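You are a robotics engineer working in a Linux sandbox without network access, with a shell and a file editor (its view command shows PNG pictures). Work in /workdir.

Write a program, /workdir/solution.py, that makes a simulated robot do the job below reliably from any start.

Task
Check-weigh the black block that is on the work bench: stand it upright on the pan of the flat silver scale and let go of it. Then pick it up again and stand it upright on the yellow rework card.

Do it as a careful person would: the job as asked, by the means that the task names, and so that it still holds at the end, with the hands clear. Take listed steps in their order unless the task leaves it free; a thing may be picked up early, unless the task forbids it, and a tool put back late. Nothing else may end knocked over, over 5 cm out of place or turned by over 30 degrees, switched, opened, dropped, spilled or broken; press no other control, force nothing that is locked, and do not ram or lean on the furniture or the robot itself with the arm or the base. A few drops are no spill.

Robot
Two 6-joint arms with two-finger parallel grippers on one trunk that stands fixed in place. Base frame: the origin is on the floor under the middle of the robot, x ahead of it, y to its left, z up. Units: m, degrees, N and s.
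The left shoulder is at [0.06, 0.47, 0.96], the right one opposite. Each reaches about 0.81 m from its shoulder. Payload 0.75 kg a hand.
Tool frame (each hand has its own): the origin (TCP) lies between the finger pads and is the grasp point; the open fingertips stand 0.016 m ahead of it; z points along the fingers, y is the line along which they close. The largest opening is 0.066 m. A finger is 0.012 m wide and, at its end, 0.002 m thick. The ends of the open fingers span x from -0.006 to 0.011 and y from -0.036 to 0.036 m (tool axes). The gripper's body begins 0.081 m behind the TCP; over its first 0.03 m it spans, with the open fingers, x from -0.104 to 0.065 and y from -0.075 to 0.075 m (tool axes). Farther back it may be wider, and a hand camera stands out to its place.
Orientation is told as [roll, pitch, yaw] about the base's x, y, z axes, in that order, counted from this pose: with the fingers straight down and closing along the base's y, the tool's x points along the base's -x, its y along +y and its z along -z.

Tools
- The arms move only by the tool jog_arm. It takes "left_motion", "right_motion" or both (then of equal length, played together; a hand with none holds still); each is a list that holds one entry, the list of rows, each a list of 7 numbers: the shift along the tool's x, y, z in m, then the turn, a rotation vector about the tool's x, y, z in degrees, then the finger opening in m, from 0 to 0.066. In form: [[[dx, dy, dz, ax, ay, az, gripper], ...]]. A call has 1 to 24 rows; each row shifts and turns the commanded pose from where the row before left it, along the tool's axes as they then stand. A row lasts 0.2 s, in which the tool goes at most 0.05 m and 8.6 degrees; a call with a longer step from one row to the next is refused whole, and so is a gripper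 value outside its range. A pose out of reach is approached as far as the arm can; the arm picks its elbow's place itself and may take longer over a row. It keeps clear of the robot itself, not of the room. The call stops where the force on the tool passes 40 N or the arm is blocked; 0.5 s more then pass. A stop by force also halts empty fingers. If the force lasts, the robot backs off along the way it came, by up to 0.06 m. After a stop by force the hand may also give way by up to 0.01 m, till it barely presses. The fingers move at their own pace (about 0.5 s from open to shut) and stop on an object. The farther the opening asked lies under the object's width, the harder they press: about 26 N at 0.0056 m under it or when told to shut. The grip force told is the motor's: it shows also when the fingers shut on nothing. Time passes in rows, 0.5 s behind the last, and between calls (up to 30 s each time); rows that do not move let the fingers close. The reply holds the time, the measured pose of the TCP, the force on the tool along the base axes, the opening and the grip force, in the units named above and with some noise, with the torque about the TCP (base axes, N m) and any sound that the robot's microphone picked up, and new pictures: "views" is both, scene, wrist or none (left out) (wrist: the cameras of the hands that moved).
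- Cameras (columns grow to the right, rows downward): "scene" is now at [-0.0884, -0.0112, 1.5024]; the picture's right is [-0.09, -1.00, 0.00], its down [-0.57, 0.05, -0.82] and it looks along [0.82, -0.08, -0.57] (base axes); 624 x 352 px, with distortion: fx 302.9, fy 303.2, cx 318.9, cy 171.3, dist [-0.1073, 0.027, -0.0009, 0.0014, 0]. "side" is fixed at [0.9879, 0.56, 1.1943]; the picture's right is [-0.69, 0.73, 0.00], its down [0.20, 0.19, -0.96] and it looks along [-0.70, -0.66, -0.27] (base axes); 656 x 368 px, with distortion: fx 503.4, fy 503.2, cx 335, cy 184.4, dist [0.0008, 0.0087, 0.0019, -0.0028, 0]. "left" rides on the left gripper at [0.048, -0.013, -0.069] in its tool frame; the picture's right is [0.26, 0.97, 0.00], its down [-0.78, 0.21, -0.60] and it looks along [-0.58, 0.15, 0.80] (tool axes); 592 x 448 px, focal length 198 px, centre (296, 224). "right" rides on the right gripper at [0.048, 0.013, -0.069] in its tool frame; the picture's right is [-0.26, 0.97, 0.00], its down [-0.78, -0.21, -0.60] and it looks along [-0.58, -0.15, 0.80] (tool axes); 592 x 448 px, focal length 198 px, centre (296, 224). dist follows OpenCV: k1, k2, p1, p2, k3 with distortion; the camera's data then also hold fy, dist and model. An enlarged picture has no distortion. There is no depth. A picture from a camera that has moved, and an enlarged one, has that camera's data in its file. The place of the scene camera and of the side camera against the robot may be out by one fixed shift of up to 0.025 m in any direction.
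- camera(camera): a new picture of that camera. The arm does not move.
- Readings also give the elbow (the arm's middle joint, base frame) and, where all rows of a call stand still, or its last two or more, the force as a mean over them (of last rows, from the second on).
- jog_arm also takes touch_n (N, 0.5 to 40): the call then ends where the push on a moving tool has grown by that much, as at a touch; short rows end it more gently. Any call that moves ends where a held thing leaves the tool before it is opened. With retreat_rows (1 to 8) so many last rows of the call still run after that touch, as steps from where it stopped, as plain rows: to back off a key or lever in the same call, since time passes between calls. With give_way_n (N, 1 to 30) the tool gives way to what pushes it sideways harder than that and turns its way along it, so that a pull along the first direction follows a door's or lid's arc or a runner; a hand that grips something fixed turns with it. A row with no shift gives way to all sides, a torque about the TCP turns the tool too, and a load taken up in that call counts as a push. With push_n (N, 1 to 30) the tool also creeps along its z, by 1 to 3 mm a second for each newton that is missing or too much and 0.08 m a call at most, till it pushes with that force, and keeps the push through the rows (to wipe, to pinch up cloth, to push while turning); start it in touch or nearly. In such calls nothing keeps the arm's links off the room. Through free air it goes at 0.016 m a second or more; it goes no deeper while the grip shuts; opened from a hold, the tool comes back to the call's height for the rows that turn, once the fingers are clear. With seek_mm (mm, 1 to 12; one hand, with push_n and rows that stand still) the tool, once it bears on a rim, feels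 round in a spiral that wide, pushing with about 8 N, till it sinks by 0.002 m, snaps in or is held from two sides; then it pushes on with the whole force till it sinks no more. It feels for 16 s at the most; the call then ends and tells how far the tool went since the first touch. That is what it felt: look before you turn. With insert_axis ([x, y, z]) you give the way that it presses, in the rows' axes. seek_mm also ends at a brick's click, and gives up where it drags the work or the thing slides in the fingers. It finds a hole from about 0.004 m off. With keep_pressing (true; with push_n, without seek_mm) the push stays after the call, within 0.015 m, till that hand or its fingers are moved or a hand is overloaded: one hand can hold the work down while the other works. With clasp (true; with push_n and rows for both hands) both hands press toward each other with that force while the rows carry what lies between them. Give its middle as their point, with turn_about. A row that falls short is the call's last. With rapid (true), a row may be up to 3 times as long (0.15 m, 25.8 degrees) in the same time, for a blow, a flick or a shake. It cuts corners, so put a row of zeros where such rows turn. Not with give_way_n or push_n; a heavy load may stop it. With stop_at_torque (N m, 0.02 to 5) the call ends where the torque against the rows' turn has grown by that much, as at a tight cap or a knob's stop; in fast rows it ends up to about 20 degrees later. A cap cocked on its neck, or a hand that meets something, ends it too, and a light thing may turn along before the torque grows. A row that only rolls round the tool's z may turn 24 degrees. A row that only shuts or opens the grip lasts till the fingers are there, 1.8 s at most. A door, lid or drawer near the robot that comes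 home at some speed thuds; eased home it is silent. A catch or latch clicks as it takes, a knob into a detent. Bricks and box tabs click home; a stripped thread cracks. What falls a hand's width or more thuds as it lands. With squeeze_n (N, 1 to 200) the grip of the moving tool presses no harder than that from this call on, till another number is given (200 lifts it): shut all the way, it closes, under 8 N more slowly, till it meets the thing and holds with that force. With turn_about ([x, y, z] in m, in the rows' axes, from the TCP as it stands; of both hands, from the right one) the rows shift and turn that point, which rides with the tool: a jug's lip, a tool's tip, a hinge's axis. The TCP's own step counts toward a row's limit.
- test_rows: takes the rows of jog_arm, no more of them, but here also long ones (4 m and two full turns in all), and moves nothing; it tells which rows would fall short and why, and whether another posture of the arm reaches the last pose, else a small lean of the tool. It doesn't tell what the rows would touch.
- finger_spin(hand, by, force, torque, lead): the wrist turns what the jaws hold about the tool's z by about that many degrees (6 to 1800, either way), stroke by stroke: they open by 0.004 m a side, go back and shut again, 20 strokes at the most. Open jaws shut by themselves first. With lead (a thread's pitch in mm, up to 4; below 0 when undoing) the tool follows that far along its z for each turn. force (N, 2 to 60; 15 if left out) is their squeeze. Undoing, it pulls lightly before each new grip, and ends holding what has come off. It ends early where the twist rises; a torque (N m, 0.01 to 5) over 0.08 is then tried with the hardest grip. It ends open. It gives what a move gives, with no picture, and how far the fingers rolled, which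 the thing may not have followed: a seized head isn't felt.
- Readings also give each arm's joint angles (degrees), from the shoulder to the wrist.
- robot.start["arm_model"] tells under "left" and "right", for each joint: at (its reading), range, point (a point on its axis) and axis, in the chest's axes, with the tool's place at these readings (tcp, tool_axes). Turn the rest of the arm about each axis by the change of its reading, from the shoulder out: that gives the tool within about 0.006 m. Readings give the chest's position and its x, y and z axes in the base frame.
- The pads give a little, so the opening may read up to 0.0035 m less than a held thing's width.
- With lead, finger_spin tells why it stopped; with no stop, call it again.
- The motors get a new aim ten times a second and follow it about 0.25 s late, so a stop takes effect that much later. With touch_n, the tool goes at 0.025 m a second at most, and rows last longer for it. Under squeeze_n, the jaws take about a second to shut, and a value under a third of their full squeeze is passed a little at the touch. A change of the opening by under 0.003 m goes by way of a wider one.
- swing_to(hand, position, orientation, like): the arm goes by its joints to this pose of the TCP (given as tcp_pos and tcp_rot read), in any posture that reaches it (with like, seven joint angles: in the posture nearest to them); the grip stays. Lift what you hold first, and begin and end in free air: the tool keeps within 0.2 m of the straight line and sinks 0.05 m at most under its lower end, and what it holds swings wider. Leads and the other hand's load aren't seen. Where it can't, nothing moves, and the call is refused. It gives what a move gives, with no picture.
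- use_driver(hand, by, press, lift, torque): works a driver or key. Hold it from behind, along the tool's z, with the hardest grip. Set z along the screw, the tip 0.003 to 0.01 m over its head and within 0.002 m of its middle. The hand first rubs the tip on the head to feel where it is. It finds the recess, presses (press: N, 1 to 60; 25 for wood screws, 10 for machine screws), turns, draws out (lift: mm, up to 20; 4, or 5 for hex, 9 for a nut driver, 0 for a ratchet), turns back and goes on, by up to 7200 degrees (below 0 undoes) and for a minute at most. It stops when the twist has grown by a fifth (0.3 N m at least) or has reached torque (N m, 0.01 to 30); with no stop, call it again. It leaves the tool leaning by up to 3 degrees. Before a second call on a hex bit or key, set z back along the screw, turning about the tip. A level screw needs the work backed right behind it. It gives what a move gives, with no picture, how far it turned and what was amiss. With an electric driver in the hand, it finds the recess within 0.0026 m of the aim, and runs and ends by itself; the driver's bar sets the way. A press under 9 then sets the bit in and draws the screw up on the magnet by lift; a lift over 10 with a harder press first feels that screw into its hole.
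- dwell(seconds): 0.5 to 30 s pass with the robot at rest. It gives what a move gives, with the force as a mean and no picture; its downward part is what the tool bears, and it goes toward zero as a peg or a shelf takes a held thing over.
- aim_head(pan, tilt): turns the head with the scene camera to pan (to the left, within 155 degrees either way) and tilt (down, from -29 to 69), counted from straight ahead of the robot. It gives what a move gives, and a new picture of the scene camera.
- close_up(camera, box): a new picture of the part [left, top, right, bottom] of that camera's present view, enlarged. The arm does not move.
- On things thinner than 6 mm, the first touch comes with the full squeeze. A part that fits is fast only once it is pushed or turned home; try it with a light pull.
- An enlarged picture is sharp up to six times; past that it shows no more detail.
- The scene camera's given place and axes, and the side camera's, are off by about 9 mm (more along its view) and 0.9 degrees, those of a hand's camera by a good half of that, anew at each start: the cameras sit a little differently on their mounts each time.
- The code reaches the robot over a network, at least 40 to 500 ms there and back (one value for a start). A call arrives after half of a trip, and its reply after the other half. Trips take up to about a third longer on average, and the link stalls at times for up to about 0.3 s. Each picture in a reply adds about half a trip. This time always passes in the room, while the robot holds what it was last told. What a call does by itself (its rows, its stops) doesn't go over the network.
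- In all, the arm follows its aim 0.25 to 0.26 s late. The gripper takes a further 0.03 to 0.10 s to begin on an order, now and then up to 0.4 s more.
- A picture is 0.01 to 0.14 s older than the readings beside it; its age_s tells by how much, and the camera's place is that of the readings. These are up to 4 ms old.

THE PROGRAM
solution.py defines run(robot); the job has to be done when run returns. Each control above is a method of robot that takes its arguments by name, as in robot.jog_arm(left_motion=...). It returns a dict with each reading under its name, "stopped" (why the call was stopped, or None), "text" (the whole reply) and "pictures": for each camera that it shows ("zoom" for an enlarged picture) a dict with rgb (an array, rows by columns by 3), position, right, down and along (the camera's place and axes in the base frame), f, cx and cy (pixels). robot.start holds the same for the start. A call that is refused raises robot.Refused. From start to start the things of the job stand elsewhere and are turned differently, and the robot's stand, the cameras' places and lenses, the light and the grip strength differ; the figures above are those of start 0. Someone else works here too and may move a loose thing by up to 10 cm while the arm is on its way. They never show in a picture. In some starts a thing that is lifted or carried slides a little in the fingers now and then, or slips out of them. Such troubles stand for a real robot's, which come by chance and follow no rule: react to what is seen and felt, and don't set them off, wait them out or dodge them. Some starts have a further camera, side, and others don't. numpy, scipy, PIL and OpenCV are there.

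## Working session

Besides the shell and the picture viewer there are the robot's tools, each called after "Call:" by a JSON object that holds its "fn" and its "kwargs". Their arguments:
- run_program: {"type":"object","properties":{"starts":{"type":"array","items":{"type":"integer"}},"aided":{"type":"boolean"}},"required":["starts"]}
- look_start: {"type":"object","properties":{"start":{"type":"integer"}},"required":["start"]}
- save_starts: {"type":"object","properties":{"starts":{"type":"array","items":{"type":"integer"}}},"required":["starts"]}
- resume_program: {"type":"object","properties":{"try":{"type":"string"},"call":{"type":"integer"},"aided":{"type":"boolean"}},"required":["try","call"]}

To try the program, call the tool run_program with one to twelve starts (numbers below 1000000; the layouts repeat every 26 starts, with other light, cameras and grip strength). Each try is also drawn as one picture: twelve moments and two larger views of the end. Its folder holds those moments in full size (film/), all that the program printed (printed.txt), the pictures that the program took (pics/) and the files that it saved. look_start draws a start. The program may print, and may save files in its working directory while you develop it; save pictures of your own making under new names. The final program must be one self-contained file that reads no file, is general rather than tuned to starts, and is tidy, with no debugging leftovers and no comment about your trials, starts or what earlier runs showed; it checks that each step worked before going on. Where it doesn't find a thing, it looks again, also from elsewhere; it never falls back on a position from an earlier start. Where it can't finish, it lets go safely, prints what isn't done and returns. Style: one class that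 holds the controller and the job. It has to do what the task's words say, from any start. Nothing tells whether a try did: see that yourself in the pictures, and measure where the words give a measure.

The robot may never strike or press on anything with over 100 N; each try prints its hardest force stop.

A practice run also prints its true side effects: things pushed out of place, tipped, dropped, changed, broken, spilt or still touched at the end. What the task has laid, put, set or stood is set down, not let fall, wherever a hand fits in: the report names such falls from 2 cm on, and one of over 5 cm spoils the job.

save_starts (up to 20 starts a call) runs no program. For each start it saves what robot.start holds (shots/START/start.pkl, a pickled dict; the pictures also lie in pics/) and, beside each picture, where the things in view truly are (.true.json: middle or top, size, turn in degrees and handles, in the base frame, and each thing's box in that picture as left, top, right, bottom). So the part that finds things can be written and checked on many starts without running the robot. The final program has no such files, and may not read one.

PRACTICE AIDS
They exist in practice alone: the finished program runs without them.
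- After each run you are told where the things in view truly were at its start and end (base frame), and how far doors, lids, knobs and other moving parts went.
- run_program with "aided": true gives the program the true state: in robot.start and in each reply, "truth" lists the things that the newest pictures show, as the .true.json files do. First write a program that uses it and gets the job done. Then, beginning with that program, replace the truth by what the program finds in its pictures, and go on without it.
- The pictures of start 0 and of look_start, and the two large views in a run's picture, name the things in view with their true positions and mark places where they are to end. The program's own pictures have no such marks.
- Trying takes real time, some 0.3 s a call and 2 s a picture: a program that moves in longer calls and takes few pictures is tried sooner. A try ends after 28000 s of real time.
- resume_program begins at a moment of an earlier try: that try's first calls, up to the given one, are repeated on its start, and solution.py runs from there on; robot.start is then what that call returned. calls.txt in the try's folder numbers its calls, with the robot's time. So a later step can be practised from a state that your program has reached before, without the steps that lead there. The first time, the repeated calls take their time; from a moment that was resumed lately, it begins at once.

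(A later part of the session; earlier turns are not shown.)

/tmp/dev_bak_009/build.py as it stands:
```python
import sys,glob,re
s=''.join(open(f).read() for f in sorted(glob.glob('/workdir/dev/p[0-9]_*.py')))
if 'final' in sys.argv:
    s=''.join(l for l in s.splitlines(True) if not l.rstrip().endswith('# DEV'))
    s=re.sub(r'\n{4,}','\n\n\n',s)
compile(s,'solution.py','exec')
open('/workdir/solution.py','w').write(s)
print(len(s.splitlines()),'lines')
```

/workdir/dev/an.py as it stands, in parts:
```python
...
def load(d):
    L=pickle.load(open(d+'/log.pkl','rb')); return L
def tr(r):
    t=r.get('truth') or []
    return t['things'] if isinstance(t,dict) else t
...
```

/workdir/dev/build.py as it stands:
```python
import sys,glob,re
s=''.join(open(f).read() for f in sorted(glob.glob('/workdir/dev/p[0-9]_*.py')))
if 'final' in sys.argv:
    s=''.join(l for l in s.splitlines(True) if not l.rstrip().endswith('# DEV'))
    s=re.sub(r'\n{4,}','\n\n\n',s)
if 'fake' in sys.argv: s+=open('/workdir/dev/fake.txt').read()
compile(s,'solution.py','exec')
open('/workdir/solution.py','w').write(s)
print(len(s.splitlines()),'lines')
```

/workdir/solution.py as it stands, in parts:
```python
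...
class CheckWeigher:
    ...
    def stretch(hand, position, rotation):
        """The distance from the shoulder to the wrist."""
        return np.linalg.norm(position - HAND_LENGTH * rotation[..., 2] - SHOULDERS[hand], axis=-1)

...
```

```bash
cd /workdir; python3 dev/build.py; python3 dev/an.py 0 runs/011_start{441,414} | cut -c1-170; python3 dev/an.py 2 runs/011_start441 | cut -c1-200 | grep -v "in_hand  \|lower\|locate" | awk '$1>=268 && $1<=335'
```

```text
976 lines
== runs/011_start441
11 plan {'name': 'pan', 'cost': 0.094} ['left', 25, 342.7, -25, None] B [0.34, 0.128, 0.898] 163.0 t0
21 unmoved {'d': 0.035, 'light': 0.29}  B [0.34, 0.128, 0.898] 163.0 t0
21 trouble {'text': 'the block seems to have been moved'}  B [0.34, 0.128, 0.898] 163.0 t0
30 plan {'name': 'pan', 'cost': 0.243} ['left', 35, 342.58, -25, None] B [0.34, 0.128, 0.898] 163.0 t0
39 gripped left [23.  -0.  32.9] B [0.341, 0.13, 0.898] 163.0 t0
40 trouble {'text': 'the scale has been moved'}  B [0.341, 0.13, 0.898] 163.0 t0
45 released {}  B [0.345, 0.125, 0.898] 163.0 t0
54 plan {'name': 'pan', 'cost': 0.104} ['left', 25, 342.29, -30, None] B [0.345, 0.125, 0.898] 163.0 t0
65 unmoved {'d': 0.001, 'light': 0.0}  B [0.345, 0.125, 0.898] 163.0 t0
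66 gripped left [15.8 -0.  36.5] B [0.346, 0.127, 0.898] 163.0 t0
81 in_hand CHG [179.0, 181.0, 451.0, 456.0, 457.0, 216.0, 103.0, 124.0, 103.0] tcp in block [-2.1 -1.5 45.6] rot [-0.6  1.4 -0.1] tool [0.472, 0.219, 0.927] B [0.474, 0.2
97 released {}  B [0.554, 0.211, 0.916] 151.0 t0
107 plan {'name': 'card', 'cost': 4.246} ['left', 30, 328.37, -90, [0.4, 0.02, 0.85]] B [0.554, 0.211, 0.916] 151.0 t0
122 unmoved {'d': 0.001, 'light': 0.0}  B [0.554, 0.211, 0.916] 151.0 t0
123 gripped left [20.   0.  39.1] B [0.553, 0.21, 0.916] 150.0 t0
128 in_hand CHG [156.0, 114.0, 230.0, 231.0, 215.0, 356.0, 354.0, 244.0, 270.0] tcp in block [-3.   1.  73.3] rot [-0.5  0.4 -0. ] tool [0.553, 0.211, 0.939] B [0.556, 0.
128 trouble {'text': 'the block has slid in the left hand'}  B [0.556, 0.208, 0.916] 152.0 t0
138 released {}  B [0.562, 0.205, 0.916] 151.0 t0
148 plan {'name': 'card', 'cost': 4.301} ['left', 30, 328.93, -90, [0.4, 0.02, 0.85]] B [0.562, 0.205, 0.916] 151.0 t0
157 unmoved {'d': 0.001, 'light': 0.0}  B [0.562, 0.205, 0.916] 151.0 t0
158 gripped left [23.2 -0.  37. ] B [0.563, 0.205, 0.916] 151.0 t0
189 released {}  B [0.401, 0.011, 0.898] 90.0 t0
199 plan {'name': 'card', 'cost': 2.429} ['right', 50, 91.14, 45, None] B [0.401, 0.011, 0.898] 90.0 t0
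209 unmoved {'d': 0.006, 'light': 0.0}  B [0.401, 0.011, 0.898] 90.0 t0
210 gripped right [35.2  0.  25.7] B [0.402, 0.012, 0.898] 90.0 t0
232 trouble {'text': 'the card has been moved'}  B [0.566, 0.066, 0.924] 45.0 t2
245 released {}  B [0.568, 0.072, 0.898] 46.0 t0
255 plan {'name': 'card', 'cost': 9.184} ['right', 55, 48.13, 55, None] B [0.568, 0.072, 0.898] 46.0 t0
268 unmoved {'d': 0.006, 'light': 0.0}  B [0.568, 0.072, 0.898] 46.0 t0
269 gripped right [36.8 -0.  24.5] B [0.566, 0.073, 0.898] 47.0 t0
272 trouble {'text': "the right arm can't reach that far"}  B [0.565, 0.072, 0.909] 47.0 t2
272 trouble {'text': "the right arm can't reach that far"}  B [0.565, 0.072, 0.909] 47.0 t2
273 STOP stopped in row 3 (right hand): the force on the tool passed its limit at 40 N (the readings are from after the stop); the commanded pose is now the measured one
273 trouble {'text': 'the right arm was stopped (stopped in row 3 (right hand): the force on the tool passed its limit at 40 N (the readings are from after the stop); the
277 released {}  B [0.565, 0.067, 0.898] 47.0 t0
287 plan {'name': 'card', 'cost': 7.971} ['right', 55, 49.37, 55, None] B [0.565, 0.067, 0.898] 47.0 t0
298 unmoved {'d': 0.001, 'light': 0.0}  B [0.565, 0.067, 0.898] 47.0 t0
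299 gripped right [33.3 -0.  25.5] B [0.565, 0.068, 0.898] 48.0 t0
361 released {}  B [0.58, -0.028, 0.898] 53.0 t0
== runs/011_start414
11 plan {'name': 'pan', 'cost': 0.557} ['left', 40, 286.16, -35, None] B [0.43, -0.156, 0.898] -74.0 t0
18 trouble {'text': "the left arm can't reach that far"}  B [0.43, -0.156, 0.898] -74.0 t0
28 plan {'name': 'pan', 'cost': 2.755} ['left', 55, 286.34, 10, None] B [0.43, -0.156, 0.898] -74.0 t0
37 gripped left [37.3  0.  25.7] B [0.429, -0.156, 0.898] -74.0 t0
38 trouble {'text': 'the scale has been moved'}  B [0.429, -0.156, 0.898] -74.0 t0
45 released {}  B [0.431, -0.162, 0.898] -74.0 t0
55 plan {'name': 'pan', 'cost': 4.019} ['right', 30, 106.06, 95, [0.4, -0.02, 0.85]] B [0.431, -0.162, 0.898] -74.0 t0
65 unmoved {'d': 0.003, 'light': 0.01}  B [0.431, -0.162, 0.898] -74.0 t0
66 gripped right [21.8 -0.  36.4] B [0.431, -0.162, 0.898] -74.0 t0
96 released {}  B [0.418, -0.047, 0.898] -90.0 t0
105 plan {'name': 'pan', 'cost': 1.111} ['left', 45, 270.24, -30, None] B [0.418, -0.047, 0.898] -90.0 t0
114 unmoved {'d': 0.006, 'light': 0.0}  B [0.418, -0.047, 0.898] -90.0 t0
115 gripped left [33.5 -0.  29.2] B [0.418, -0.047, 0.898] -90.0 t0
157 released {}  B [0.598, 0.121, 0.916] -32.0 t0
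167 plan {'name': 'card', 'cost': 5.639} ['left', 45, 329.09, -85, [0.4, -0.02, 0.85]] B [0.598, 0.121, 0.916] -32.0 t0
176 unmoved {'d': 0.006, 'light': 0.0}  B [0.598, 0.121, 0.916] -32.0 t0
177 gripped left [33.9 -0.  29.3] B [0.598, 0.123, 0.916] -32.0 t0
224 released {}  B [0.434, -0.046, 0.898] -86.0 t0
234 plan {'name': 'card', 'cost': 2.458} ['right', 50, 94.06, 55, None] B [0.434, -0.046, 0.898] -86.0 t0
245 unmoved {'d': 0.01, 'light': 0.0}  B [0.434, -0.046, 0.898] -86.0 t0
246 gripped right [33.7 -0.  26. ] B [0.434, -0.045, 0.898] -86.0 t0
261 trouble {'text': "the right arm can't reach that far"}  B [0.577, -0.007, 0.938] -113.0 t1
289 released {}  B [0.51, -0.025, 0.898] -101.0 t0
299 plan {'name': 'card', 'cost': 2.556} ['right', 50, 79.42, 55, None] B [0.51, -0.025, 0.898] -101.0 t0
308 unmoved {'d': 0.003, 'light': 0.0}  B [0.51, -0.025, 0.898] -101.0 t0
309 gripped right [34.   0.  28.2] B [0.511, -0.025, 0.898] -102.0 t0
340 released {}  B [0.608, -0.05, 0.898] -129.0 t0
268 unmoved {'d': 0.006, 'light': 0.0}  B [0.568, 0.072, 0.898] 46.0 t0
269 jog_arm right 2 [0.572, 0.0707, 0.8888] [1.3, -52.9, 45.7] 0.0355 [-4.6, -5.8, 2.4] []
269 gripped right [36.8 -0.  24.5] B [0.566, 0.073, 0.898] 47.0 t0
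270 stays scale sh 0.63 [0. 0. 0.] False
271 jog_arm right 5 [0.5704, 0.0698, 0.9] [1.4, -50.7, 45.8] 0.0355 [-14.2, -14.6, -7.1] []
272 trouble {'text': "the right arm can't reach that far"}  B [0.565, 0.072, 0.909] 47.0 t2
272 trouble {'text': "the right arm can't reach that far"}  B [0.565, 0.072, 0.909] 47.0 t2
273 STOP stopped in row 3 (right hand): the force on the tool passed its limit at 40 N (the readings are from after the stop); the commanded pose is now the measured one
273 jog_arm right 5 [0.5692, 0.0632, 0.891] [1.0, -49.7, 46.4] 0.0355 [-24.4, -25.6, -2.9] []
273 trouble {'text': 'the right arm was stopped (stopped in row 3 (right hand): the force on the tool passed its limit at 40 N (the readings are from after the stop); the commanded pose is now the mea
274 jog_arm right 2 [0.5696, 0.0641, 0.8909] [1.0, -49.8, 46.3] 0.0355 [-21.8, -23.5, 1.0] []
275 jog_arm right 2 [0.5704, 0.065, 0.8904] [1.0, -50.4, 46.3] 0.0355 [-13.6, -15.3, 3.5] []
276 jog_arm right 2 [0.5702, 0.065, 0.8905] [1.1, -50.2, 46.1] 0.0355 [-22.7, -23.5, -2.0] []
277 jog_arm right 2 [0.5698, 0.0652, 0.8908] [1.5, -50.0, 45.8] 0.0656 [-4.9, -3.8, -0.5] []
277 released {}  B [0.565, 0.067, 0.898] 47.0 t0
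278 jog_arm right 3 [0.563, 0.0578, 0.885] [1.4, -48.6, 45.9] 0.0656 [25.1, 24.7, -3.5] []
279 jog_arm right 6 [0.5576, 0.0524, 0.934] [0.9, -50.4, 46.7] 0.0656 [22.0, 21.7, -3.8] []
280 jog_arm right 4 [0.5477, 0.0419, 0.9595] [1.7, -49.9, 45.5] 0.0656 [20.0, 21.5, -1.0] []
281 jog_arm right 4 [0.5388, 0.0321, 0.9921] [1.9, -50.1, 45.4] 0.0656 [18.9, 21.1, -1.2] []
282 jog_arm right 21 [0.3625, -0.4524, 1.1047] [1.8, 0.0, -0.1] 0.0656 [11.5, 1.5, 2.9] []
283 swing_to right  [0.3601, -0.4509, 1.1049] [0.3, 0.6, 0.0] 0.0656 [-4.0, -1.6, -5.0] []
287 plan {'name': 'card', 'cost': 7.971} ['right', 55, 49.37, 55, None] B [0.565, 0.067, 0.898] 47.0 t0
288 jog_arm right 20 [0.4937, -0.0232, 0.9655] [0.1, -54.1, 49.4] 0.0656 [2.7, 1.8, 6.3] []
289 by_hand sh 0.89 grip in tool [ -2.5   1.5 144.4] jump [ 2.9  3.5 -6.7] [ 0.9  1.5 -0.4] B [0.565, 0.067, 0.898] 47.0 t0
290 jog_arm right 6 [0.5217, 0.0089, 0.9283] [1.3, -53.2, 47.6] 0.0656 [-14.4, -14.2, -0.6] []
291 by_hand sh 0.99 grip in tool [-10.5   1.4  83.2] jump [-3.7 -1.   3.9] [0.  0.8 0.2] B [0.565, 0.067, 0.898] 47.0 t0
292 jog_arm right 2 [0.522, 0.012, 0.9364] [1.6, -52.3, 48.0] 0.0656 [-10.7, -8.6, -0.8] []
293 by_hand sh 0.98 grip in tool [-3.5 -1.7 86. ] jump [-0.5 -0.3 -0.3] [ 0.   0.4 -0.1] B [0.565, 0.067, 0.898] 47.0 t0
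294 jog_arm right 5 [0.5456, 0.0358, 0.9197] [1.7, -52.6, 47.9] 0.0656 [-17.6, -17.1, 0.6] []
295 by_hand sh 0.96 grip in tool [ 2.7  0.7 47.8] jump [-0.2 -0.2  1.9] [-0.  -0.3 -0.1] B [0.565, 0.067, 0.898] 47.0 t0
296 jog_arm right 6 [0.568, 0.0628, 0.8872] [1.2, -52.4, 47.6] 0.0656 [-21.5, -21.7, 0.2] []
297 by_hand sh 0.80 grip in tool [-3.5 -0.5 -0. ] jump [ 0.8 -1.   1.5] [ 0.2 -0.  -0.2] B [0.565, 0.067, 0.898] 47.0 t0
298 unmoved {'d': 0.001, 'light': 0.0}  B [0.565, 0.067, 0.898] 47.0 t0
299 jog_arm right 2 [0.5683, 0.063, 0.887] [1.1, -52.4, 47.7] 0.0355 [-11.7, -13.8, 2.9] []
299 gripped right [33.3 -0.  25.5] B [0.565, 0.068, 0.898] 48.0 t0
300 stays scale sh 0.73 [0. 0. 0.] False
301 jog_arm right 5 [0.566, 0.0619, 0.8937] [1.5, -49.8, 47.5] 0.0355 [-10.2, -10.6, -8.2] []
303 jog_arm right 3 [0.5693, 0.0651, 0.9072] [1.3, -51.2, 47.7] 0.0355 [24.9, 25.6, -6.9] []
305 jog_arm right 1 [0.5671, 0.0618, 0.8893] [0.9, -50.8, 47.9] 0.0355 [18.2, 17.6, -3.0] []
307 jog_arm right 1 [0.5676, 0.0614, 0.8882] [0.8, -50.9, 47.8] 0.0355 [-10.5, -10.9, -7.2] []
309 jog_arm right 1 [0.5688, 0.0647, 0.8974] [0.9, -52.0, 48.2] 0.0355 [-15.2, -15.5, -3.7] []
311 jog_arm right 4 [0.5679, 0.034, 0.8874] [0.9, -51.3, 50.0] 0.0355 [23.9, 21.1, -5.7] []
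313 jog_arm right 1 [0.5712, 0.031, 0.8879] [1.4, -51.4, 49.5] 0.0355 [12.0, 12.1, -7.7] []
315 jog_arm right 1 [0.5712, 0.0309, 0.8881] [1.4, -51.4, 49.5] 0.0355 [11.8, 11.5, -7.1] []
317 jog_arm right 1 [0.571, 0.0307, 0.8885] [1.4, -51.2, 49.7] 0.0355 [-10.2, -7.7, -8.2] []
319 jog_arm right 1 [0.5727, 0.0321, 0.8937] [1.1, -51.6, 50.0] 0.0355 [-12.9, -11.2, -6.7] []
321 jog_arm right 4 [0.5733, 0.0064, 0.8891] [1.8, -53.2, 51.2] 0.0355 [18.6, 16.0, -1.3] []
323 jog_arm right 1 [0.5747, 0.0007, 0.8887] [1.4, -52.4, 51.7] 0.0355 [13.6, 12.9, -3.2] []
325 jog_arm right 1 [0.5743, -0.0004, 0.8887] [1.3, -52.3, 51.8] 0.0355 [18.4, 16.2, -2.2] []
327 jog_arm right 1 [0.5743, -0.0006, 0.8887] [1.3, -52.2, 51.8] 0.0355 [17.5, 14.6, -1.8] []
329 jog_arm right 1 [0.574, -0.001, 0.8885] [1.3, -52.2, 51.8] 0.0355 [15.4, 10.7, -3.1] []
331 jog_arm right 4 [0.5758, -0.0278, 0.8898] [1.8, -52.6, 53.4] 0.0355 [16.2, 13.8, -4.0] []
333 jog_arm right 1 [0.5753, -0.0308, 0.89] [1.2, -52.2, 54.4] 0.0355 [6.2, 7.0, -4.3] []
335 jog_arm right 1 [0.5759, -0.0317, 0.8897] [1.4, -51.9, 53.9] 0.0355 [-4.3, -0.7, -2.5] []
```

```bash
cd /workdir; cat > dev/ta.py <<'EOF'
import sys,numpy as np
sys.path.insert(0,'/workdir'); sys.path.insert(0,'/workdir/dev')
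from an import *
from solution import *
C=CheckWeigher
L=load(sys.argv[1]); k=0; R={}; T={}
for n,a,r in L:
    if not n.startswith('note'):
        k+=n!='start'; R.update(r)
        for x in tr(r): T[x['name']]=x
        if n=='jog_arm': txt=[l for l in r['text'].splitlines() if not l.startswith(('left','right','time','chest','head','truth'))]
    elif n=='note:in_hand' and int(sys.argv[2])<=k<=int(sys.argv[3]):
        h=a['hand']; aim=r['aims'][h]; t=a['tool']
        print(k,'lag',(aim[0]-t[0])*1000,'rotlag',np.degrees(Rot.from_matrix(t[1].T@aim[1]).as_rotvec()),'str %.3f/%.3f'%(C.stretch(h,*t),C.stretch(h,*aim)),R[h+'_joint angles'],'foot %.0f'%(T['black block']['foot_top_z'][0]*1000-850),str(txt)[:100])
EOF
python3 dev/ta.py runs/011_start441 300 348
```

```text
302 lag [ 3.8  5.1 44.9] rotlag [ 0.  -4.  -0.1] str 0.585/0.587 [45.6, 57.8, 0.0, 41.3, 5.6, 31.4, -6.0] foot 5 ['stops so far: 1, the hardest at 40 N']
304 lag [ 2.8  3.  57.8] rotlag [ 0.2 -5.2 -0.1] str 0.588/0.588 [45.6, 57.8, 0.0, 39.3, 5.5, 31.9, -6.0] foot 18 ['stops so far: 1, the hardest at 40 N']
306 lag [ 4.   4.2 75.7] rotlag [ 0.2 -6.8 -0. ] str 0.583/0.583 [45.6, 57.6, 0.0, 43.0, 5.5, 28.8, -6.3] foot 1 ['stops so far: 1, the hardest at 40 N']
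308 lag [ 4.7  5.8 76.8] rotlag [ 0.1 -7.1 -0.1] str 0.582/0.583 [45.6, 57.6, 0.0, 43.2, 5.1, 28.5, -5.9] foot 0 ['stops so far: 1, the hardest at 40 N']
310 lag [ 4.2  4.1 67.6] rotlag [ 0.4 -6.1  0. ] str 0.584/0.585 [45.6, 57.7, 0.0, 41.9, 6.0, 28.7, -6.9] foot 10 ['stops so far: 1, the hardest at 40 N']
312 lag [ 7.4  1.8 77.6] rotlag [ 0.5 -6.7 -0.2] str 0.563/0.565 [43.0, 52.1, 0.0, 54.3, 16.2, 23.5, -19.3] foot 0 ['stops so far: 1, the hardest at 40 N']
314 lag [ 7.3  2.5 77.1] rotlag [ 0.6 -6.6 -0.5] str 0.563/0.565 [42.5, 52.1, 0.0, 54.3, 17.5, 23.5, -20.6] foot 1 ['stops so far: 1, the hardest at 40 N']
316 lag [ 7.2  3.3 76.9] rotlag [ 0.5 -6.6 -0.5] str 0.563/0.566 [42.5, 52.0, 0.0, 54.4, 17.6, 23.5, -20.6] foot 1 ['stops so far: 1, the hardest at 40 N']
318 lag [ 7.3  4.3 76.5] rotlag [ 0.6 -6.8 -0.5] str 0.564/0.566 [42.5, 52.0, 0.0, 54.2, 17.5, 23.9, -20.6] foot 1 ['stops so far: 1, the hardest at 40 N']
320 lag [ 5.7  3.9 71.3] rotlag [ 0.6 -6.4 -0.2] str 0.565/0.567 [42.5, 52.1, 0.0, 53.4, 17.1, 24.3, -20.4] foot 6 ['stops so far: 1, the hardest at 40 N']
322 lag [ 6.3 -2.  57.9] rotlag [ 0.8 -4.8 -0.9] str 0.546/0.545 [39.8, 48.2, 0.0, 62.6, 33.6, 20.0, -39.0] foot 0 ['stops so far: 1, the hardest at 40 N']
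324 lag [ 5.5 -2.3 58.3] rotlag [ 0.9 -4.8 -1. ] str 0.545/0.544 [39.2, 47.8, 0.0, 63.0, 33.3, 20.8, -39.3] foot 0 ['stops so far: 1, the hardest at 40 N']
326 lag [ 5.2 -1.5 58.3] rotlag [ 1.  -4.9 -1.1] str 0.544/0.543 [39.2, 47.7, 0.0, 63.2, 33.0, 20.9, -39.2] foot 0 ['stops so far: 1, the hardest at 40 N']
328 lag [ 4.8 -0.5 58.3] rotlag [ 1.  -5.  -1.1] str 0.544/0.543 [39.2, 47.7, 0.0, 63.2, 33.1, 20.9, -39.2] foot 0 ['stops so far: 1, the hardest at 40 N']
330 lag [ 4.7  0.9 58.5] rotlag [ 0.9 -5.1 -1.1] str 0.544/0.543 [39.2, 47.6, 0.0, 63.3, 32.9, 20.9, -39.0] foot 0 ['stops so far: 1, the hardest at 40 N']
332 lag [ 5.6 -2.2 57.2] rotlag [ 1.  -4.7 -1.6] str 0.530/0.529 [36.1, 44.6, 0.0, 69.2, 46.3, 21.5, -55.0] foot 0 ['stops so far: 1, the hardest at 40 N']
334 lag [ 7.  -2.3 57. ] rotlag [ 1.3 -4.7 -1.3] str 0.529/0.529 [35.9, 44.3, 0.0, 69.4, 45.8, 22.2, -55.4] foot 0 ['stops so far: 1, the hardest at 40 N']
336 lag [ 7.8 -1.5 57.3] rotlag [ 1.3 -5.1 -1.3] str 0.529/0.530 [35.8, 44.3, 0.0, 69.3, 44.7, 22.3, -53.9] foot 0 ['stops so far: 1, the hardest at 40 N']
338 lag [ 5.9  2.4 56.6] rotlag [ 0.9 -5.4 -0.6] str 0.529/0.530 [35.5, 44.2, 0.0, 69.3, 44.5, 22.3, -54.5] foot 1 ['stops so far: 1, the hardest at 40 N']
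340 lag [ 3.6  6.1 55.6] rotlag [ 0.8 -5.6 -0.6] str 0.530/0.530 [35.4, 44.2, 0.0, 69.3, 45.5, 22.3, -55.2] foot 2 ['stops so far: 1, the hardest at 40 N']
342 lag [ 3.1  4.3 48.4] rotlag [ 0.8 -5.  -0.7] str 0.530/0.529 [35.9, 44.2, 0.0, 69.3, 46.8, 21.6, -55.9] foot 4 ['stops so far: 1, the hardest at 40 N']
344 lag [ 3.1  2.9 49.9] rotlag [ 0.8 -4.5 -0.6] str 0.529/0.529 [36.0, 44.3, 0.0, 69.4, 46.5, 21.5, -55.9] foot 2 ['stops so far: 1, the hardest at 40 N']
346 lag [ 3.9  2.1 51.1] rotlag [ 0.9 -4.4 -0.4] str 0.529/0.530 [35.9, 44.3, 0.0, 69.4, 45.9, 21.9, -55.4] foot 1 ['stops so far: 1, the hardest at 40 N']
348 lag [ 5.1  2.3 52. ] rotlag [ 1.1 -4.7 -1. ] str 0.529/0.530 [35.9, 44.3, 0.0, 69.3, 45.0, 22.3, -53.8] foot 0 ['stops so far: 1, the hardest at 40 N']
```

```bash
cd /workdir; cat > /tmp/x.py <<'EOF'
import sys,numpy as np
sys.path.insert(0,'/workdir/dev')
from an import *
L=load('runs/011_start441'); k=0
for n,a,r in L:
    if not n.startswith('note'):
        k+=n!='start'
        if k in(303,305,307,309):
            print(k,np.array(a['right_motion'][0]).sum(0)[:6]*[1000,1000,1000,1,1,1]); 
            if k==305: print([l[:160] for l in r['text'].splitlines() if not l.startswith('left')][:14]); print([x for x in r if not x.startswith(('left','right'))])
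import glob
out=[]
for d in sorted(glob.glob('runs/009_*')+glob.glob('runs/01*')):
    L=load(d); k=0; prev=None
    for n,a,r in L:
        if not n.startswith('note'): k+=n!='start'
        if n=='note:gripped': prev=None
        if n=='note:in_hand':
            aim=r['aims'][a['hand']]; lag=(aim[0]-a['tool'][0])*1000; rl=np.degrees(Rot.from_matrix(a['tool'][1].T@aim[1]).magnitude())
            if prev is not None and prev[0]>42 and '441' not in d: out.append((round(prev[0]),round(prev[1],1),round(np.linalg.norm(lag)),d[5:],k))
            prev=(np.linalg.norm(lag),rl)
print(len(out)); print(sorted(out)[-25:])
EOF
python3 /tmp/x.py
```

```text
303 [-22.9  -0.7 -13.4   0.2  -2.6  -0.2]
305 [ 1.2 -0.6 -1.9  0.2 -1.2 -0. ]
['time: 311.8', 'right_tcp_pos: [0.5671, 0.0618, 0.8893]', 'right_tcp_rot: [0.9, -50.8, 47.9]', 'right_ft_force: [18.2, 17.6, -3.0]', 'right_ft_torque: [-0.25, 0.29, 0.06]', 'right_grip_width: 0.0355', 'right_grasp_force: 33.1', 'right_joint angles: [45.6, 57.6, 0.0, 43.0, 5.5, 28.8, -6.3]', 'right_elbow: [0.2588, -0.2659, 1.0711]', "right joints allow a turn about the tool's z of: [180.0, -170.0]", 'chest position: [0.0001, -0.0001, 0.96]', 'chest axes: [[1.0, 0.0, -0.0001], [0.0, 1.0, 0.0], [0.0001, 0.0, 1.0]]', 'head pan, tilt: [8.1, 47.0]', 'stops so far: 1, the hardest at 40 N']
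['stopped', 'text', 'time', 'chest position', 'chest axes', 'head pan, tilt', 'stops so far', 'truth', 'pictures']
307 [-0.9 -0.1  1.4  0.1 -0.5 -0.1]
309 [-0.9  0.5  1.4 -0.1  0.  -0.1]
86
[(46, np.float64(4.7), 44, '010_start167', 94), (46, np.float64(4.8), 45, '009_start5', 271), (46, np.float64(4.9), 35, '011_start498', 131), (46, np.float64(4.9), 39, '010_start358', 83), (47, np.float64(4.1), 40, '011_start414', 269), (47, np.float64(4.5), 47, '010_start358', 97), (47, np.float64(5.2), 39, '010_start358', 99), (48, np.float64(4.0), 46, '009_start13', 39), (48, np.float64(4.2), 55, '009_start13', 33), (48, np.float64(4.4), 48, '009_start1', 184), (48, np.float64(4.5), 48, '009_start13', 181), (48, np.float64(4.6), 45, '010_start386', 183), (48, np.float64(4.6), 46, '010_start167', 92), (48, np.float64(4.6), 48, '009_start13', 183), (48, np.float64(4.6), 48, '009_start13', 185), (48, np.float64(4.7), 41, '011_start414', 316), (48, np.float64(4.7), 42, '011_start414', 122), (48, np.float64(4.9), 44, '010_start167', 76), (49, np.float64(4.9), 45, '010_start250', 73), (49, np.float64(5.0), 44, '011_start414', 186), (50, np.float64(4.5), 48, '009_start13', 37), (51, np.float64(4.5), 52, '009_start1', 180), (51, np.float64(4.7), 46, '011_start468', 198), (52, np.float64(4.9), 48, '009_start1', 182), (55, np.float64(5.2), 50, '009_start13', 35)]
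```

```bash
cd /workdir; python3 dev/ta.py runs/011_start441 210 272 | cut -c1-150; python3 dev/an.py 1 runs/011_start441 | grep lower | awk '($1>=232 && $1<=245) || $1>=345'; python3 dev/ta.py runs/009_start13 26 53 | cut -c1-150
```

```text
213 lag [ 3.4  3.5 28.6] rotlag [ 1.  -2.2 -1.3] str 0.485/0.487 [43.2, 34.9, 0.0, 84.8, 61.8, 41.6, -88.8] foot 0 []
215 lag [ 4.5  4.3 41.1] rotlag [ 1.9 -3.3 -1.7] str 0.486/0.488 [43.1, 34.3, 0.0, 84.5, 61.0, 42.3, -88.0] foot 7 []
217 lag [ 4.7  3.1 38.1] rotlag [ 2.2 -3.1 -1.6] str 0.486/0.487 [43.1, 33.0, 0.0, 84.5, 61.7, 42.3, -88.4] foot 22 []
219 lag [ 3.8  5.1 16.8] rotlag [ 1.  -1.6 -0.8] str 0.496/0.500 [43.2, 33.0, 0.0, 81.4, 59.8, 35.2, -79.7] foot 41 []
221 lag [ 2.2  4.2 15.2] rotlag [ 0.4 -1.5 -0.5] str 0.499/0.502 [43.5, 35.4, 0.0, 80.2, 58.3, 35.0, -78.8] foot 22 []
223 lag [ 2.8  3.8 18.4] rotlag [ 0.8 -1.8 -0.4] str 0.519/0.521 [43.8, 37.6, 0.0, 73.2, 48.6, 32.0, -62.3] foot 37 []
225 lag [ 3.1  3.6 20.2] rotlag [ 0.6 -2.  -0.4] str 0.538/0.541 [44.7, 41.6, 0.0, 65.7, 34.6, 27.7, -42.2] foot 39 []
227 lag [ 1.6  2.7 20.3] rotlag [ 0.  -2.   0.2] str 0.564/0.565 [45.5, 47.7, 0.0, 54.1, 15.2, 28.2, -18.3] foot 42 []
229 lag [ 0.7  3.7 20.8] rotlag [-0.1 -2.2  0.1] str 0.591/0.592 [46.1, 56.8, 0.0, 36.4, 0.0, 35.8, 1.9] foot 41 []
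231 lag [-0.1  2.4 15. ] rotlag [-0.2 -1.9 -0. ] str 0.589/0.588 [46.3, 57.6, 0.0, 38.4, -0.6, 32.6, 2.4] foot 24 []
272 lag [ 2.6  2.8 41.6] rotlag [ 0.2 -3.8 -0. ] str 0.592/0.592 [46.3, 60.3, 0.0, 35.6, 1.8, 33.6, -1.2] foot 10 []
233 lower dz 15.7 lag -15.1 0 [5.4, 4.4, 4.0]
234 lower dz 10.4 lag -15.4 0 [4.5, 4.2, 2.9]
235 lower dz 0.5 lag -20.3 0 [-10.4, -10.2, 1.0]
236 lower dz -1.4 lag -17.2 0 [5.2, 5.0, 3.1]
237 lower dz -3.8 lag -14.6 0 [-7.8, -8.8, 2.3]
238 lower dz -4.0 lag -9.8 0 [10.1, 10.3, 6.9]
239 lower dz -4.4 lag -5.2 0 [0.9, 4.1, 7.0]
240 lower dz -5.0 lag -0.8 0 [7.4, 8.7, 8.5]
241 lower dz -5.8 lag 3.4 0 [3.0, 4.3, 10.0]
242 lower dz -6.1 lag 8.1 1 [3.1, 4.4, 11.5]
243 lower dz -6.4 lag 12.8 2 [10.2, 9.5, 12.4]
352 lower dz 4.2 lag -45.8 0 [3.8, 2.2, 2.4]
353 lower dz 3.2 lag -41.8 0 [9.2, 4.6, 4.1]
354 lower dz 3.0 lag -37.0 0 [7.2, 3.5, 4.9]
355 lower dz 3.3 lag -31.7 0 [0.2, -0.3, 8.8]
356 lower dz 3.1 lag -26.9 0 [4.6, 2.0, 10.3]
357 lower dz 3.1 lag -21.9 0 [1.4, -0.6, 12.6]
358 lower dz 3.1 lag -16.9 0 [-2.5, -3.4, 14.1]
359 lower dz 3.1 lag -11.9 0 [-12.5, -8.9, 18.6]
29 lag [ 3.  -0.9 27.9] rotlag [-0.4 -2.2  0.4] str 0.533/0.533 [49.8, 45.3, 0.0, 68.1, 48.3, 22.7, -61.0] foot 0 []
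31 lag [ 4.7 -3.1 47.8] rotlag [-0.9 -4.   1. ] str 0.533/0.534 [49.7, 45.2, 0.0, 68.0, 47.9, 23.6, -60.3] foot 0 []
33 lag [ 5.9 -3.8 54.1] rotlag [-1.6 -4.8  1.1] str 0.533/0.534 [49.7, 44.9, 0.0, 68.0, 49.6, 23.4, -62.2] foot 6 []
35 lag [ 3.5 -2.5 49.4] rotlag [-1.3 -4.3  0.9] str 0.533/0.533 [49.6, 44.8, 0.0, 68.0, 51.5, 22.1, -64.2] foot 10 []
37 lag [ 1.8 -2.3 47.9] rotlag [-0.9 -3.7  0.9] str 0.532/0.532 [49.6, 44.4, 0.0, 68.5, 51.8, 22.0, -64.4] foot 12 []
39 lag [ 4.6 -0.4 45.9] rotlag [-1.4 -3.8  0.6] str 0.516/0.517 [48.7, 41.0, 0.0, 74.3, 47.1, 16.1, -55.7] foot 14 []
41 lag [ 4.3  0.6 46.3] rotlag [-0.9 -4.2  0.5] str 0.507/0.508 [47.7, 37.2, 0.0, 77.4, 21.2, 12.2, -25.5] foot 32 []
43 lag [ 3.6  0.1 43.6] rotlag [-0.5 -4.1 -0.1] str 0.498/0.499 [46.6, 35.3, 0.0, 80.6, -11.3, 9.7, 10.4] foot 34 []
45 lag [ 2.4 -0.3 41.3] rotlag [-0.1 -3.7 -0.6] str 0.494/0.495 [45.4, 34.4, 0.0, 81.8, -40.5, 12.4, 43.7] foot 34 []
47 lag [ 2.6  0.1 41.7] rotlag [ 0.4 -3.5 -0.8] str 0.489/0.490 [44.6, 33.5, 0.0, 83.5, -56.4, 17.6, 64.1] foot 31 []
49 lag [ 3.  -0.1 39. ] rotlag [ 0.3 -3.5 -1.2] str 0.487/0.489 [43.2, 32.8, 0.0, 84.0, -61.1, 23.0, 72.5] foot 32 []
51 lag [ 5.2 -0.6 35.8] rotlag [ 0.5 -3.1 -1.5] str 0.488/0.492 [42.1, 32.7, 0.0, 83.8, -64.4, 29.6, 80.1] foot 33 []
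53 lag [ 4.6 -1.7 24.3] rotlag [ 0.7 -2.2 -0.7] str 0.489/0.492 [41.9, 32.7, 0.0, 83.6, -65.4, 29.6, 81.3] foot 36 []
```

```bash
cd /workdir; sed -n '299,302p' runs/011_start441/calls.txt | cut -c1-120; cat > solution.py <<'EOF'
import numpy as np
from scipy.spatial.transform import Rotation
def run(robot):
    r=robot.start; R=Rotation.from_euler("xyz",[1.1,-53,48.5],degrees=True).as_matrix()@np.diag([-1.,1,-1])
    def go(dz,rows=1):
        d=np.array([0,0,dz])@R/rows
        return robot.jog_arm(right_motion=[[[*map(float,d),0,0,0,0]]*rows])
    z0=go(0)["right_tcp_pos"][2]; tot=0
    for dz in [0.02,0.01]+[0.003]*22+[0,0]:
        r=go(dz); tot+=dz
        print("cmd %.0f rise %.1f lag %.1f"%(tot*1000,(r["right_tcp_pos"][2]-z0)*1000,(tot-r["right_tcp_pos"][2]+z0)*1000),r["right_ft_force"],r["right_joint angles"][1],r["right_joint angles"][3],r["stopped"])
EOF
```

```text
299 306.8 s jog_arm
300 306.9 s close_up
301 308.5 s jog_arm
302 308.6 s camera
```

Call:
{"fn": "resume_program", "kwargs": {"try": "011_start441", "call": 300, "aided": true}}

```text
start 441: the program ran to its end; ended at 328 s after 27 calls; force stops 1, the hardest at 40 N; side effects: line block is still touched; picture: runs/012_start441/film.png
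truly, at the start (base frame, m): black block middle [0.34, 0.128, 0.898], turned 163.0 degrees; parts scale pan top [0.548, 0.212, 0.868], turned -90.0 degrees; rework card middle [0.575, -0.022, 0.85], turned -132.0 degrees; parts scale tare button middle [0.444, 0.157, 0.869], slid to -0.0 (shut 0.0, open 0.002); parts scale middle [0.53, 0.212, 0.859], turned -90.0 degrees; pivot bush middle [0.652, -0.142, 0.863], turned -90.0 degrees; pivot bush middle [0.648, -0.172, 0.863], turned -70.0 degrees
truly, at the end (base frame, m): black block middle [0.565, 0.07, 0.959], turned 48.0 degrees; parts scale pan top [0.548, 0.212, 0.868], turned -90.0 degrees; rework card middle [0.572, -0.028, 0.85], turned -130.0 degrees; parts scale tare button middle [0.444, 0.157, 0.869], slid to -0.0 (shut 0.0, open 0.002); parts scale middle [0.53, 0.212, 0.859], turned -90.0 degrees; pivot bush middle [0.652, -0.142, 0.863], turned -90.0 degrees; pivot bush middle [0.678, -0.158, 0.863], turned -50.0 degrees; pivot bush middle [0.648, -0.172, 0.863], turned -70.0 degrees; pivot bush middle [0.722, -0.134, 0.864], turned -131.0 degrees; parts bin middle [0.71, -0.17, 0.885], turned -90.0 degrees; plug gauge middle [0.626, 0.567, 0.856], turned -78.0 degrees; line start button middle [0.725, -0.325, 0.943], slid to -0.0 (shut 0.0, open 0.004); parts bin middle [0.91, -0.17, 0.885], turned -90.0 degrees
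truly, parts that move: parts scale tare button slides from 0 (shut) to 2 (open) mm: -0 at the start, -0 to -0 on the way, -0 at the end; stop button slides from 0 (shut) to 4 (open) mm: -0 at the start, -0 to -0 on the way, -0 at the end; reset button slides from 0 (shut) to 4 (open) mm: -0 at the start, -0 to -0 on the way, -0 at the end; line start button slides from 0 (shut) to 4 (open) mm: -0 at the start, -0 to -0 on the way, -0 at the end; emergency stop button slides from 0 (shut) to 7 (open) mm: 0 at the start, 0 to 0 on the way, 0 at the end; far belt button slides from 0 (shut) to 4 (open) mm: -0 at the start, -0 to -0 on the way, -0 at the end
cmd 20 rise 1.0 lag 19.0 [-12.0, -14.3, -4.8] 57.7 43.2 None
cmd 30 rise 3.4 lag 26.6 [-14.4, -14.2, -8.1] 57.7 42.2 None
cmd 33 rise 5.4 lag 27.6 [-12.4, -13.9, -8.0] 57.7 41.8 None
cmd 36 rise 9.1 lag 26.9 [-13.2, -13.4, -8.0] 57.8 41.0 None
cmd 39 rise 10.2 lag 28.8 [-11.9, -13.3, -7.0] 57.8 40.7 None
cmd 42 rise 10.3 lag 31.7 [1.6, 1.1, -8.3] 57.8 40.7 None
cmd 45 rise 9.6 lag 35.4 [-1.4, -2.7, -8.9] 57.8 40.7 None
cmd 48 rise 12.8 lag 35.2 [-7.6, -7.1, -8.8] 57.8 39.9 None
cmd 51 rise 16.9 lag 34.1 [-9.0, -10.3, -9.0] 57.8 39.2 None
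cmd 54 rise 19.7 lag 34.3 [-7.9, -9.5, -7.9] 57.8 38.5 None
cmd 57 rise 20.0 lag 37.0 [-6.2, -6.9, -10.2] 57.8 38.4 None
cmd 60 rise 22.8 lag 37.2 [-7.4, -7.9, -10.6] 57.9 37.8 None
cmd 63 rise 24.5 lag 38.5 [-7.0, -7.0, -10.1] 57.9 37.4 None
cmd 66 rise 25.8 lag 40.2 [-4.5, -5.9, -10.5] 57.9 37.1 None
cmd 69 rise 27.8 lag 41.2 [-5.1, -5.0, -10.6] 57.9 36.7 None
cmd 72 rise 30.6 lag 41.4 [3.6, 4.0, -10.0] 57.9 36.2 None
cmd 75 rise 36.2 lag 38.8 [-6.0, -6.1, -10.7] 58.0 35.0 None
cmd 78 rise 40.1 lag 37.9 [-7.1, -7.3, -11.1] 58.0 34.2 None
cmd 81 rise 43.0 lag 38.0 [1.7, 1.6, -9.4] 58.0 33.6 None
cmd 84 rise 51.5 lag 32.5 [-10.4, -9.7, -9.6] 58.2 31.8 None
cmd 87 rise 54.9 lag 32.1 [-10.6, -10.5, -10.4] 58.3 30.9 None
cmd 90 rise 56.8 lag 33.2 [-10.1, -9.8, -9.7] 58.3 30.5 None
cmd 93 rise 60.8 lag 32.2 [-10.0, -9.1, -9.4] 58.4 29.6 None
cmd 96 rise 60.9 lag 35.1 [0.6, 1.2, -9.0] 58.4 29.6 None
cmd 96 rise 61.3 lag 34.7 [0.6, 0.2, -8.8] 58.3 29.6 None
cmd 96 rise 61.5 lag 34.5 [1.2, 1.5, -8.3] 58.3 29.6 None
```

```bash
cd /workdir; cat > solution.py <<'EOF'
import numpy as np
from scipy.spatial.transform import Rotation
def run(robot):
    r=robot.start; R=Rotation.from_euler("xyz",[1.1,-53,48.5],degrees=True).as_matrix()@np.diag([-1.,1,-1])
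    p=np.array([0.571,0.066,0.895]); S=np.array([0.06,-0.47,0.96]); ax=np.cross(p-S,[0,0,1]); ax/=np.linalg.norm(ax)
    for a in [0,2]+[0.25]*26+[0,0]:
        T=Rotation.from_rotvec(ax*a,degrees=True).as_matrix(); q=S+T@(p-S)
        r=robot.jog_arm(right_motion=[[[*map(float,(q-p)@R),*map(float,ax*a@R),0]]]); p=q; R=T@R
        print("z %.1f lag %.1f"%(r["right_tcp_pos"][2]*1000,(p[2]-r["right_tcp_pos"][2])*1000),r["right_ft_force"][2],r["right_joint angles"][1],r["right_joint angles"][3],r["stopped"] or "",end=" | ")
EOF
```

```text
(no output)
```

Call:
{"fn": "resume_program", "kwargs": {"try": "011_start441", "call": 300, "aided": true}}

```text
start 441: the program ran to its end; ended at 330 s after 30 calls; force stops 2, the hardest at 40 N; side effects: line block is still touched; picture: runs/013_start441/film.png
truly, at the start (base frame, m): black block middle [0.34, 0.128, 0.898], turned 163.0 degrees; parts scale pan top [0.548, 0.212, 0.868], turned -90.0 degrees; rework card middle [0.575, -0.022, 0.85], turned -132.0 degrees; parts scale tare button middle [0.444, 0.157, 0.869], slid to -0.0 (shut 0.0, open 0.002); parts scale middle [0.53, 0.212, 0.859], turned -90.0 degrees; pivot bush middle [0.652, -0.142, 0.863], turned -90.0 degrees; pivot bush middle [0.648, -0.172, 0.863], turned -70.0 degrees
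truly, at the end (base frame, m): black block middle [0.564, 0.068, 0.905], turned 48.0 degrees; parts scale pan top [0.548, 0.212, 0.868], turned -90.0 degrees; rework card middle [0.572, -0.028, 0.85], turned -130.0 degrees; parts scale tare button middle [0.444, 0.157, 0.869], slid to -0.0 (shut 0.0, open 0.002); parts scale middle [0.53, 0.212, 0.859], turned -90.0 degrees; pivot bush middle [0.652, -0.142, 0.863], turned -90.0 degrees; pivot bush middle [0.678, -0.158, 0.863], turned -50.0 degrees; pivot bush middle [0.648, -0.172, 0.863], turned -70.0 degrees; pivot bush middle [0.722, -0.134, 0.864], turned -131.0 degrees; parts bin middle [0.71, -0.17, 0.885], turned -90.0 degrees; pivot bush middle [0.677, -0.203, 0.864], turned -76.0 degrees; pivot bush middle [0.724, -0.189, 0.864], turned 34.0 degrees; plug gauge middle [0.626, 0.567, 0.856], turned -78.0 degrees; line start button middle [0.725, -0.325, 0.943], slid to -0.0 (shut 0.0, open 0.004); parts bin middle [0.91, -0.17, 0.885], turned -90.0 degrees
truly, parts that move: parts scale tare button slides from 0 (shut) to 2 (open) mm: -0 at the start, -0 to -0 on the way, -0 at the end; line start button slides from 0 (shut) to 4 (open) mm: -0 at the start, -0 to -0 on the way, -0 at the end
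z 886.8 lag 8.2 3.2 57.6 44.3  | z 886.8 lag 34.1 -6.8 57.6 44.2  | z 887.1 lag 37.0 -5.7 57.6 44.1  | z 887.1 lag 40.3 -8.9 57.6 44.0  | z 888.6 lag 42.0 -6.5 57.6 44.0  | z 888.8 lag 45.0 -8.1 57.6 44.0  | z 888.5 lag 48.6 -10.5 57.5 44.0  | z 889.0 lag 51.3 -8.7 57.5 44.0  | z 889.0 lag 54.6 -11.8 57.5 43.9  | z 890.0 lag 56.8 -11.2 57.4 43.9  | z 890.7 lag 59.4 -14.0 57.4 43.8  | z 891.8 lag 61.5 -10.9 57.4 43.7  | z 892.9 lag 63.6 -1.6 57.3 43.8 stopped in row 1 (right hand): the force on the tool passed its limit at 40 N (the readings are from after the stop); the commanded pose is now the measured one | z 891.6 lag 68.2 -2.1 57.3 43.8  | z 890.6 lag 72.4 -1.9 57.3 43.8  | z 891.6 lag 74.7 -3.1 57.3 43.9  | z 891.4 lag 78.1 -4.3 57.3 43.8  | z 891.6 lag 81.2 -7.6 57.4 43.6  | z 892.2 lag 83.8 -6.8 57.4 43.5  | z 892.8 lag 86.5 -5.1 57.3 43.6  | z 893.3 lag 89.2 -8.8 57.3 43.4  | z 893.9 lag 91.8 -9.3 57.3 43.4  | z 894.5 lag 94.5 -6.5 57.3 43.4  | z 894.7 lag 97.5 -11.0 57.3 43.4  | z 895.4 lag 100.1 -11.0 57.2 43.4  | z 895.8 lag 102.9 -7.9 57.2 43.4  | z 895.6 lag 106.3 -2.0 57.1 43.5 stopped in row 1 (right hand): the force on the tool passed its limit at 40 N (the readings are from after the stop); the commanded pose is now the measured one | z 894.8 lag 110.4 0.3 57.1 43.5  | z 894.4 lag 110.8 0.1 57.1 43.6  | z 894.3 lag 110.9 0.5 57.1 43.6  |
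```

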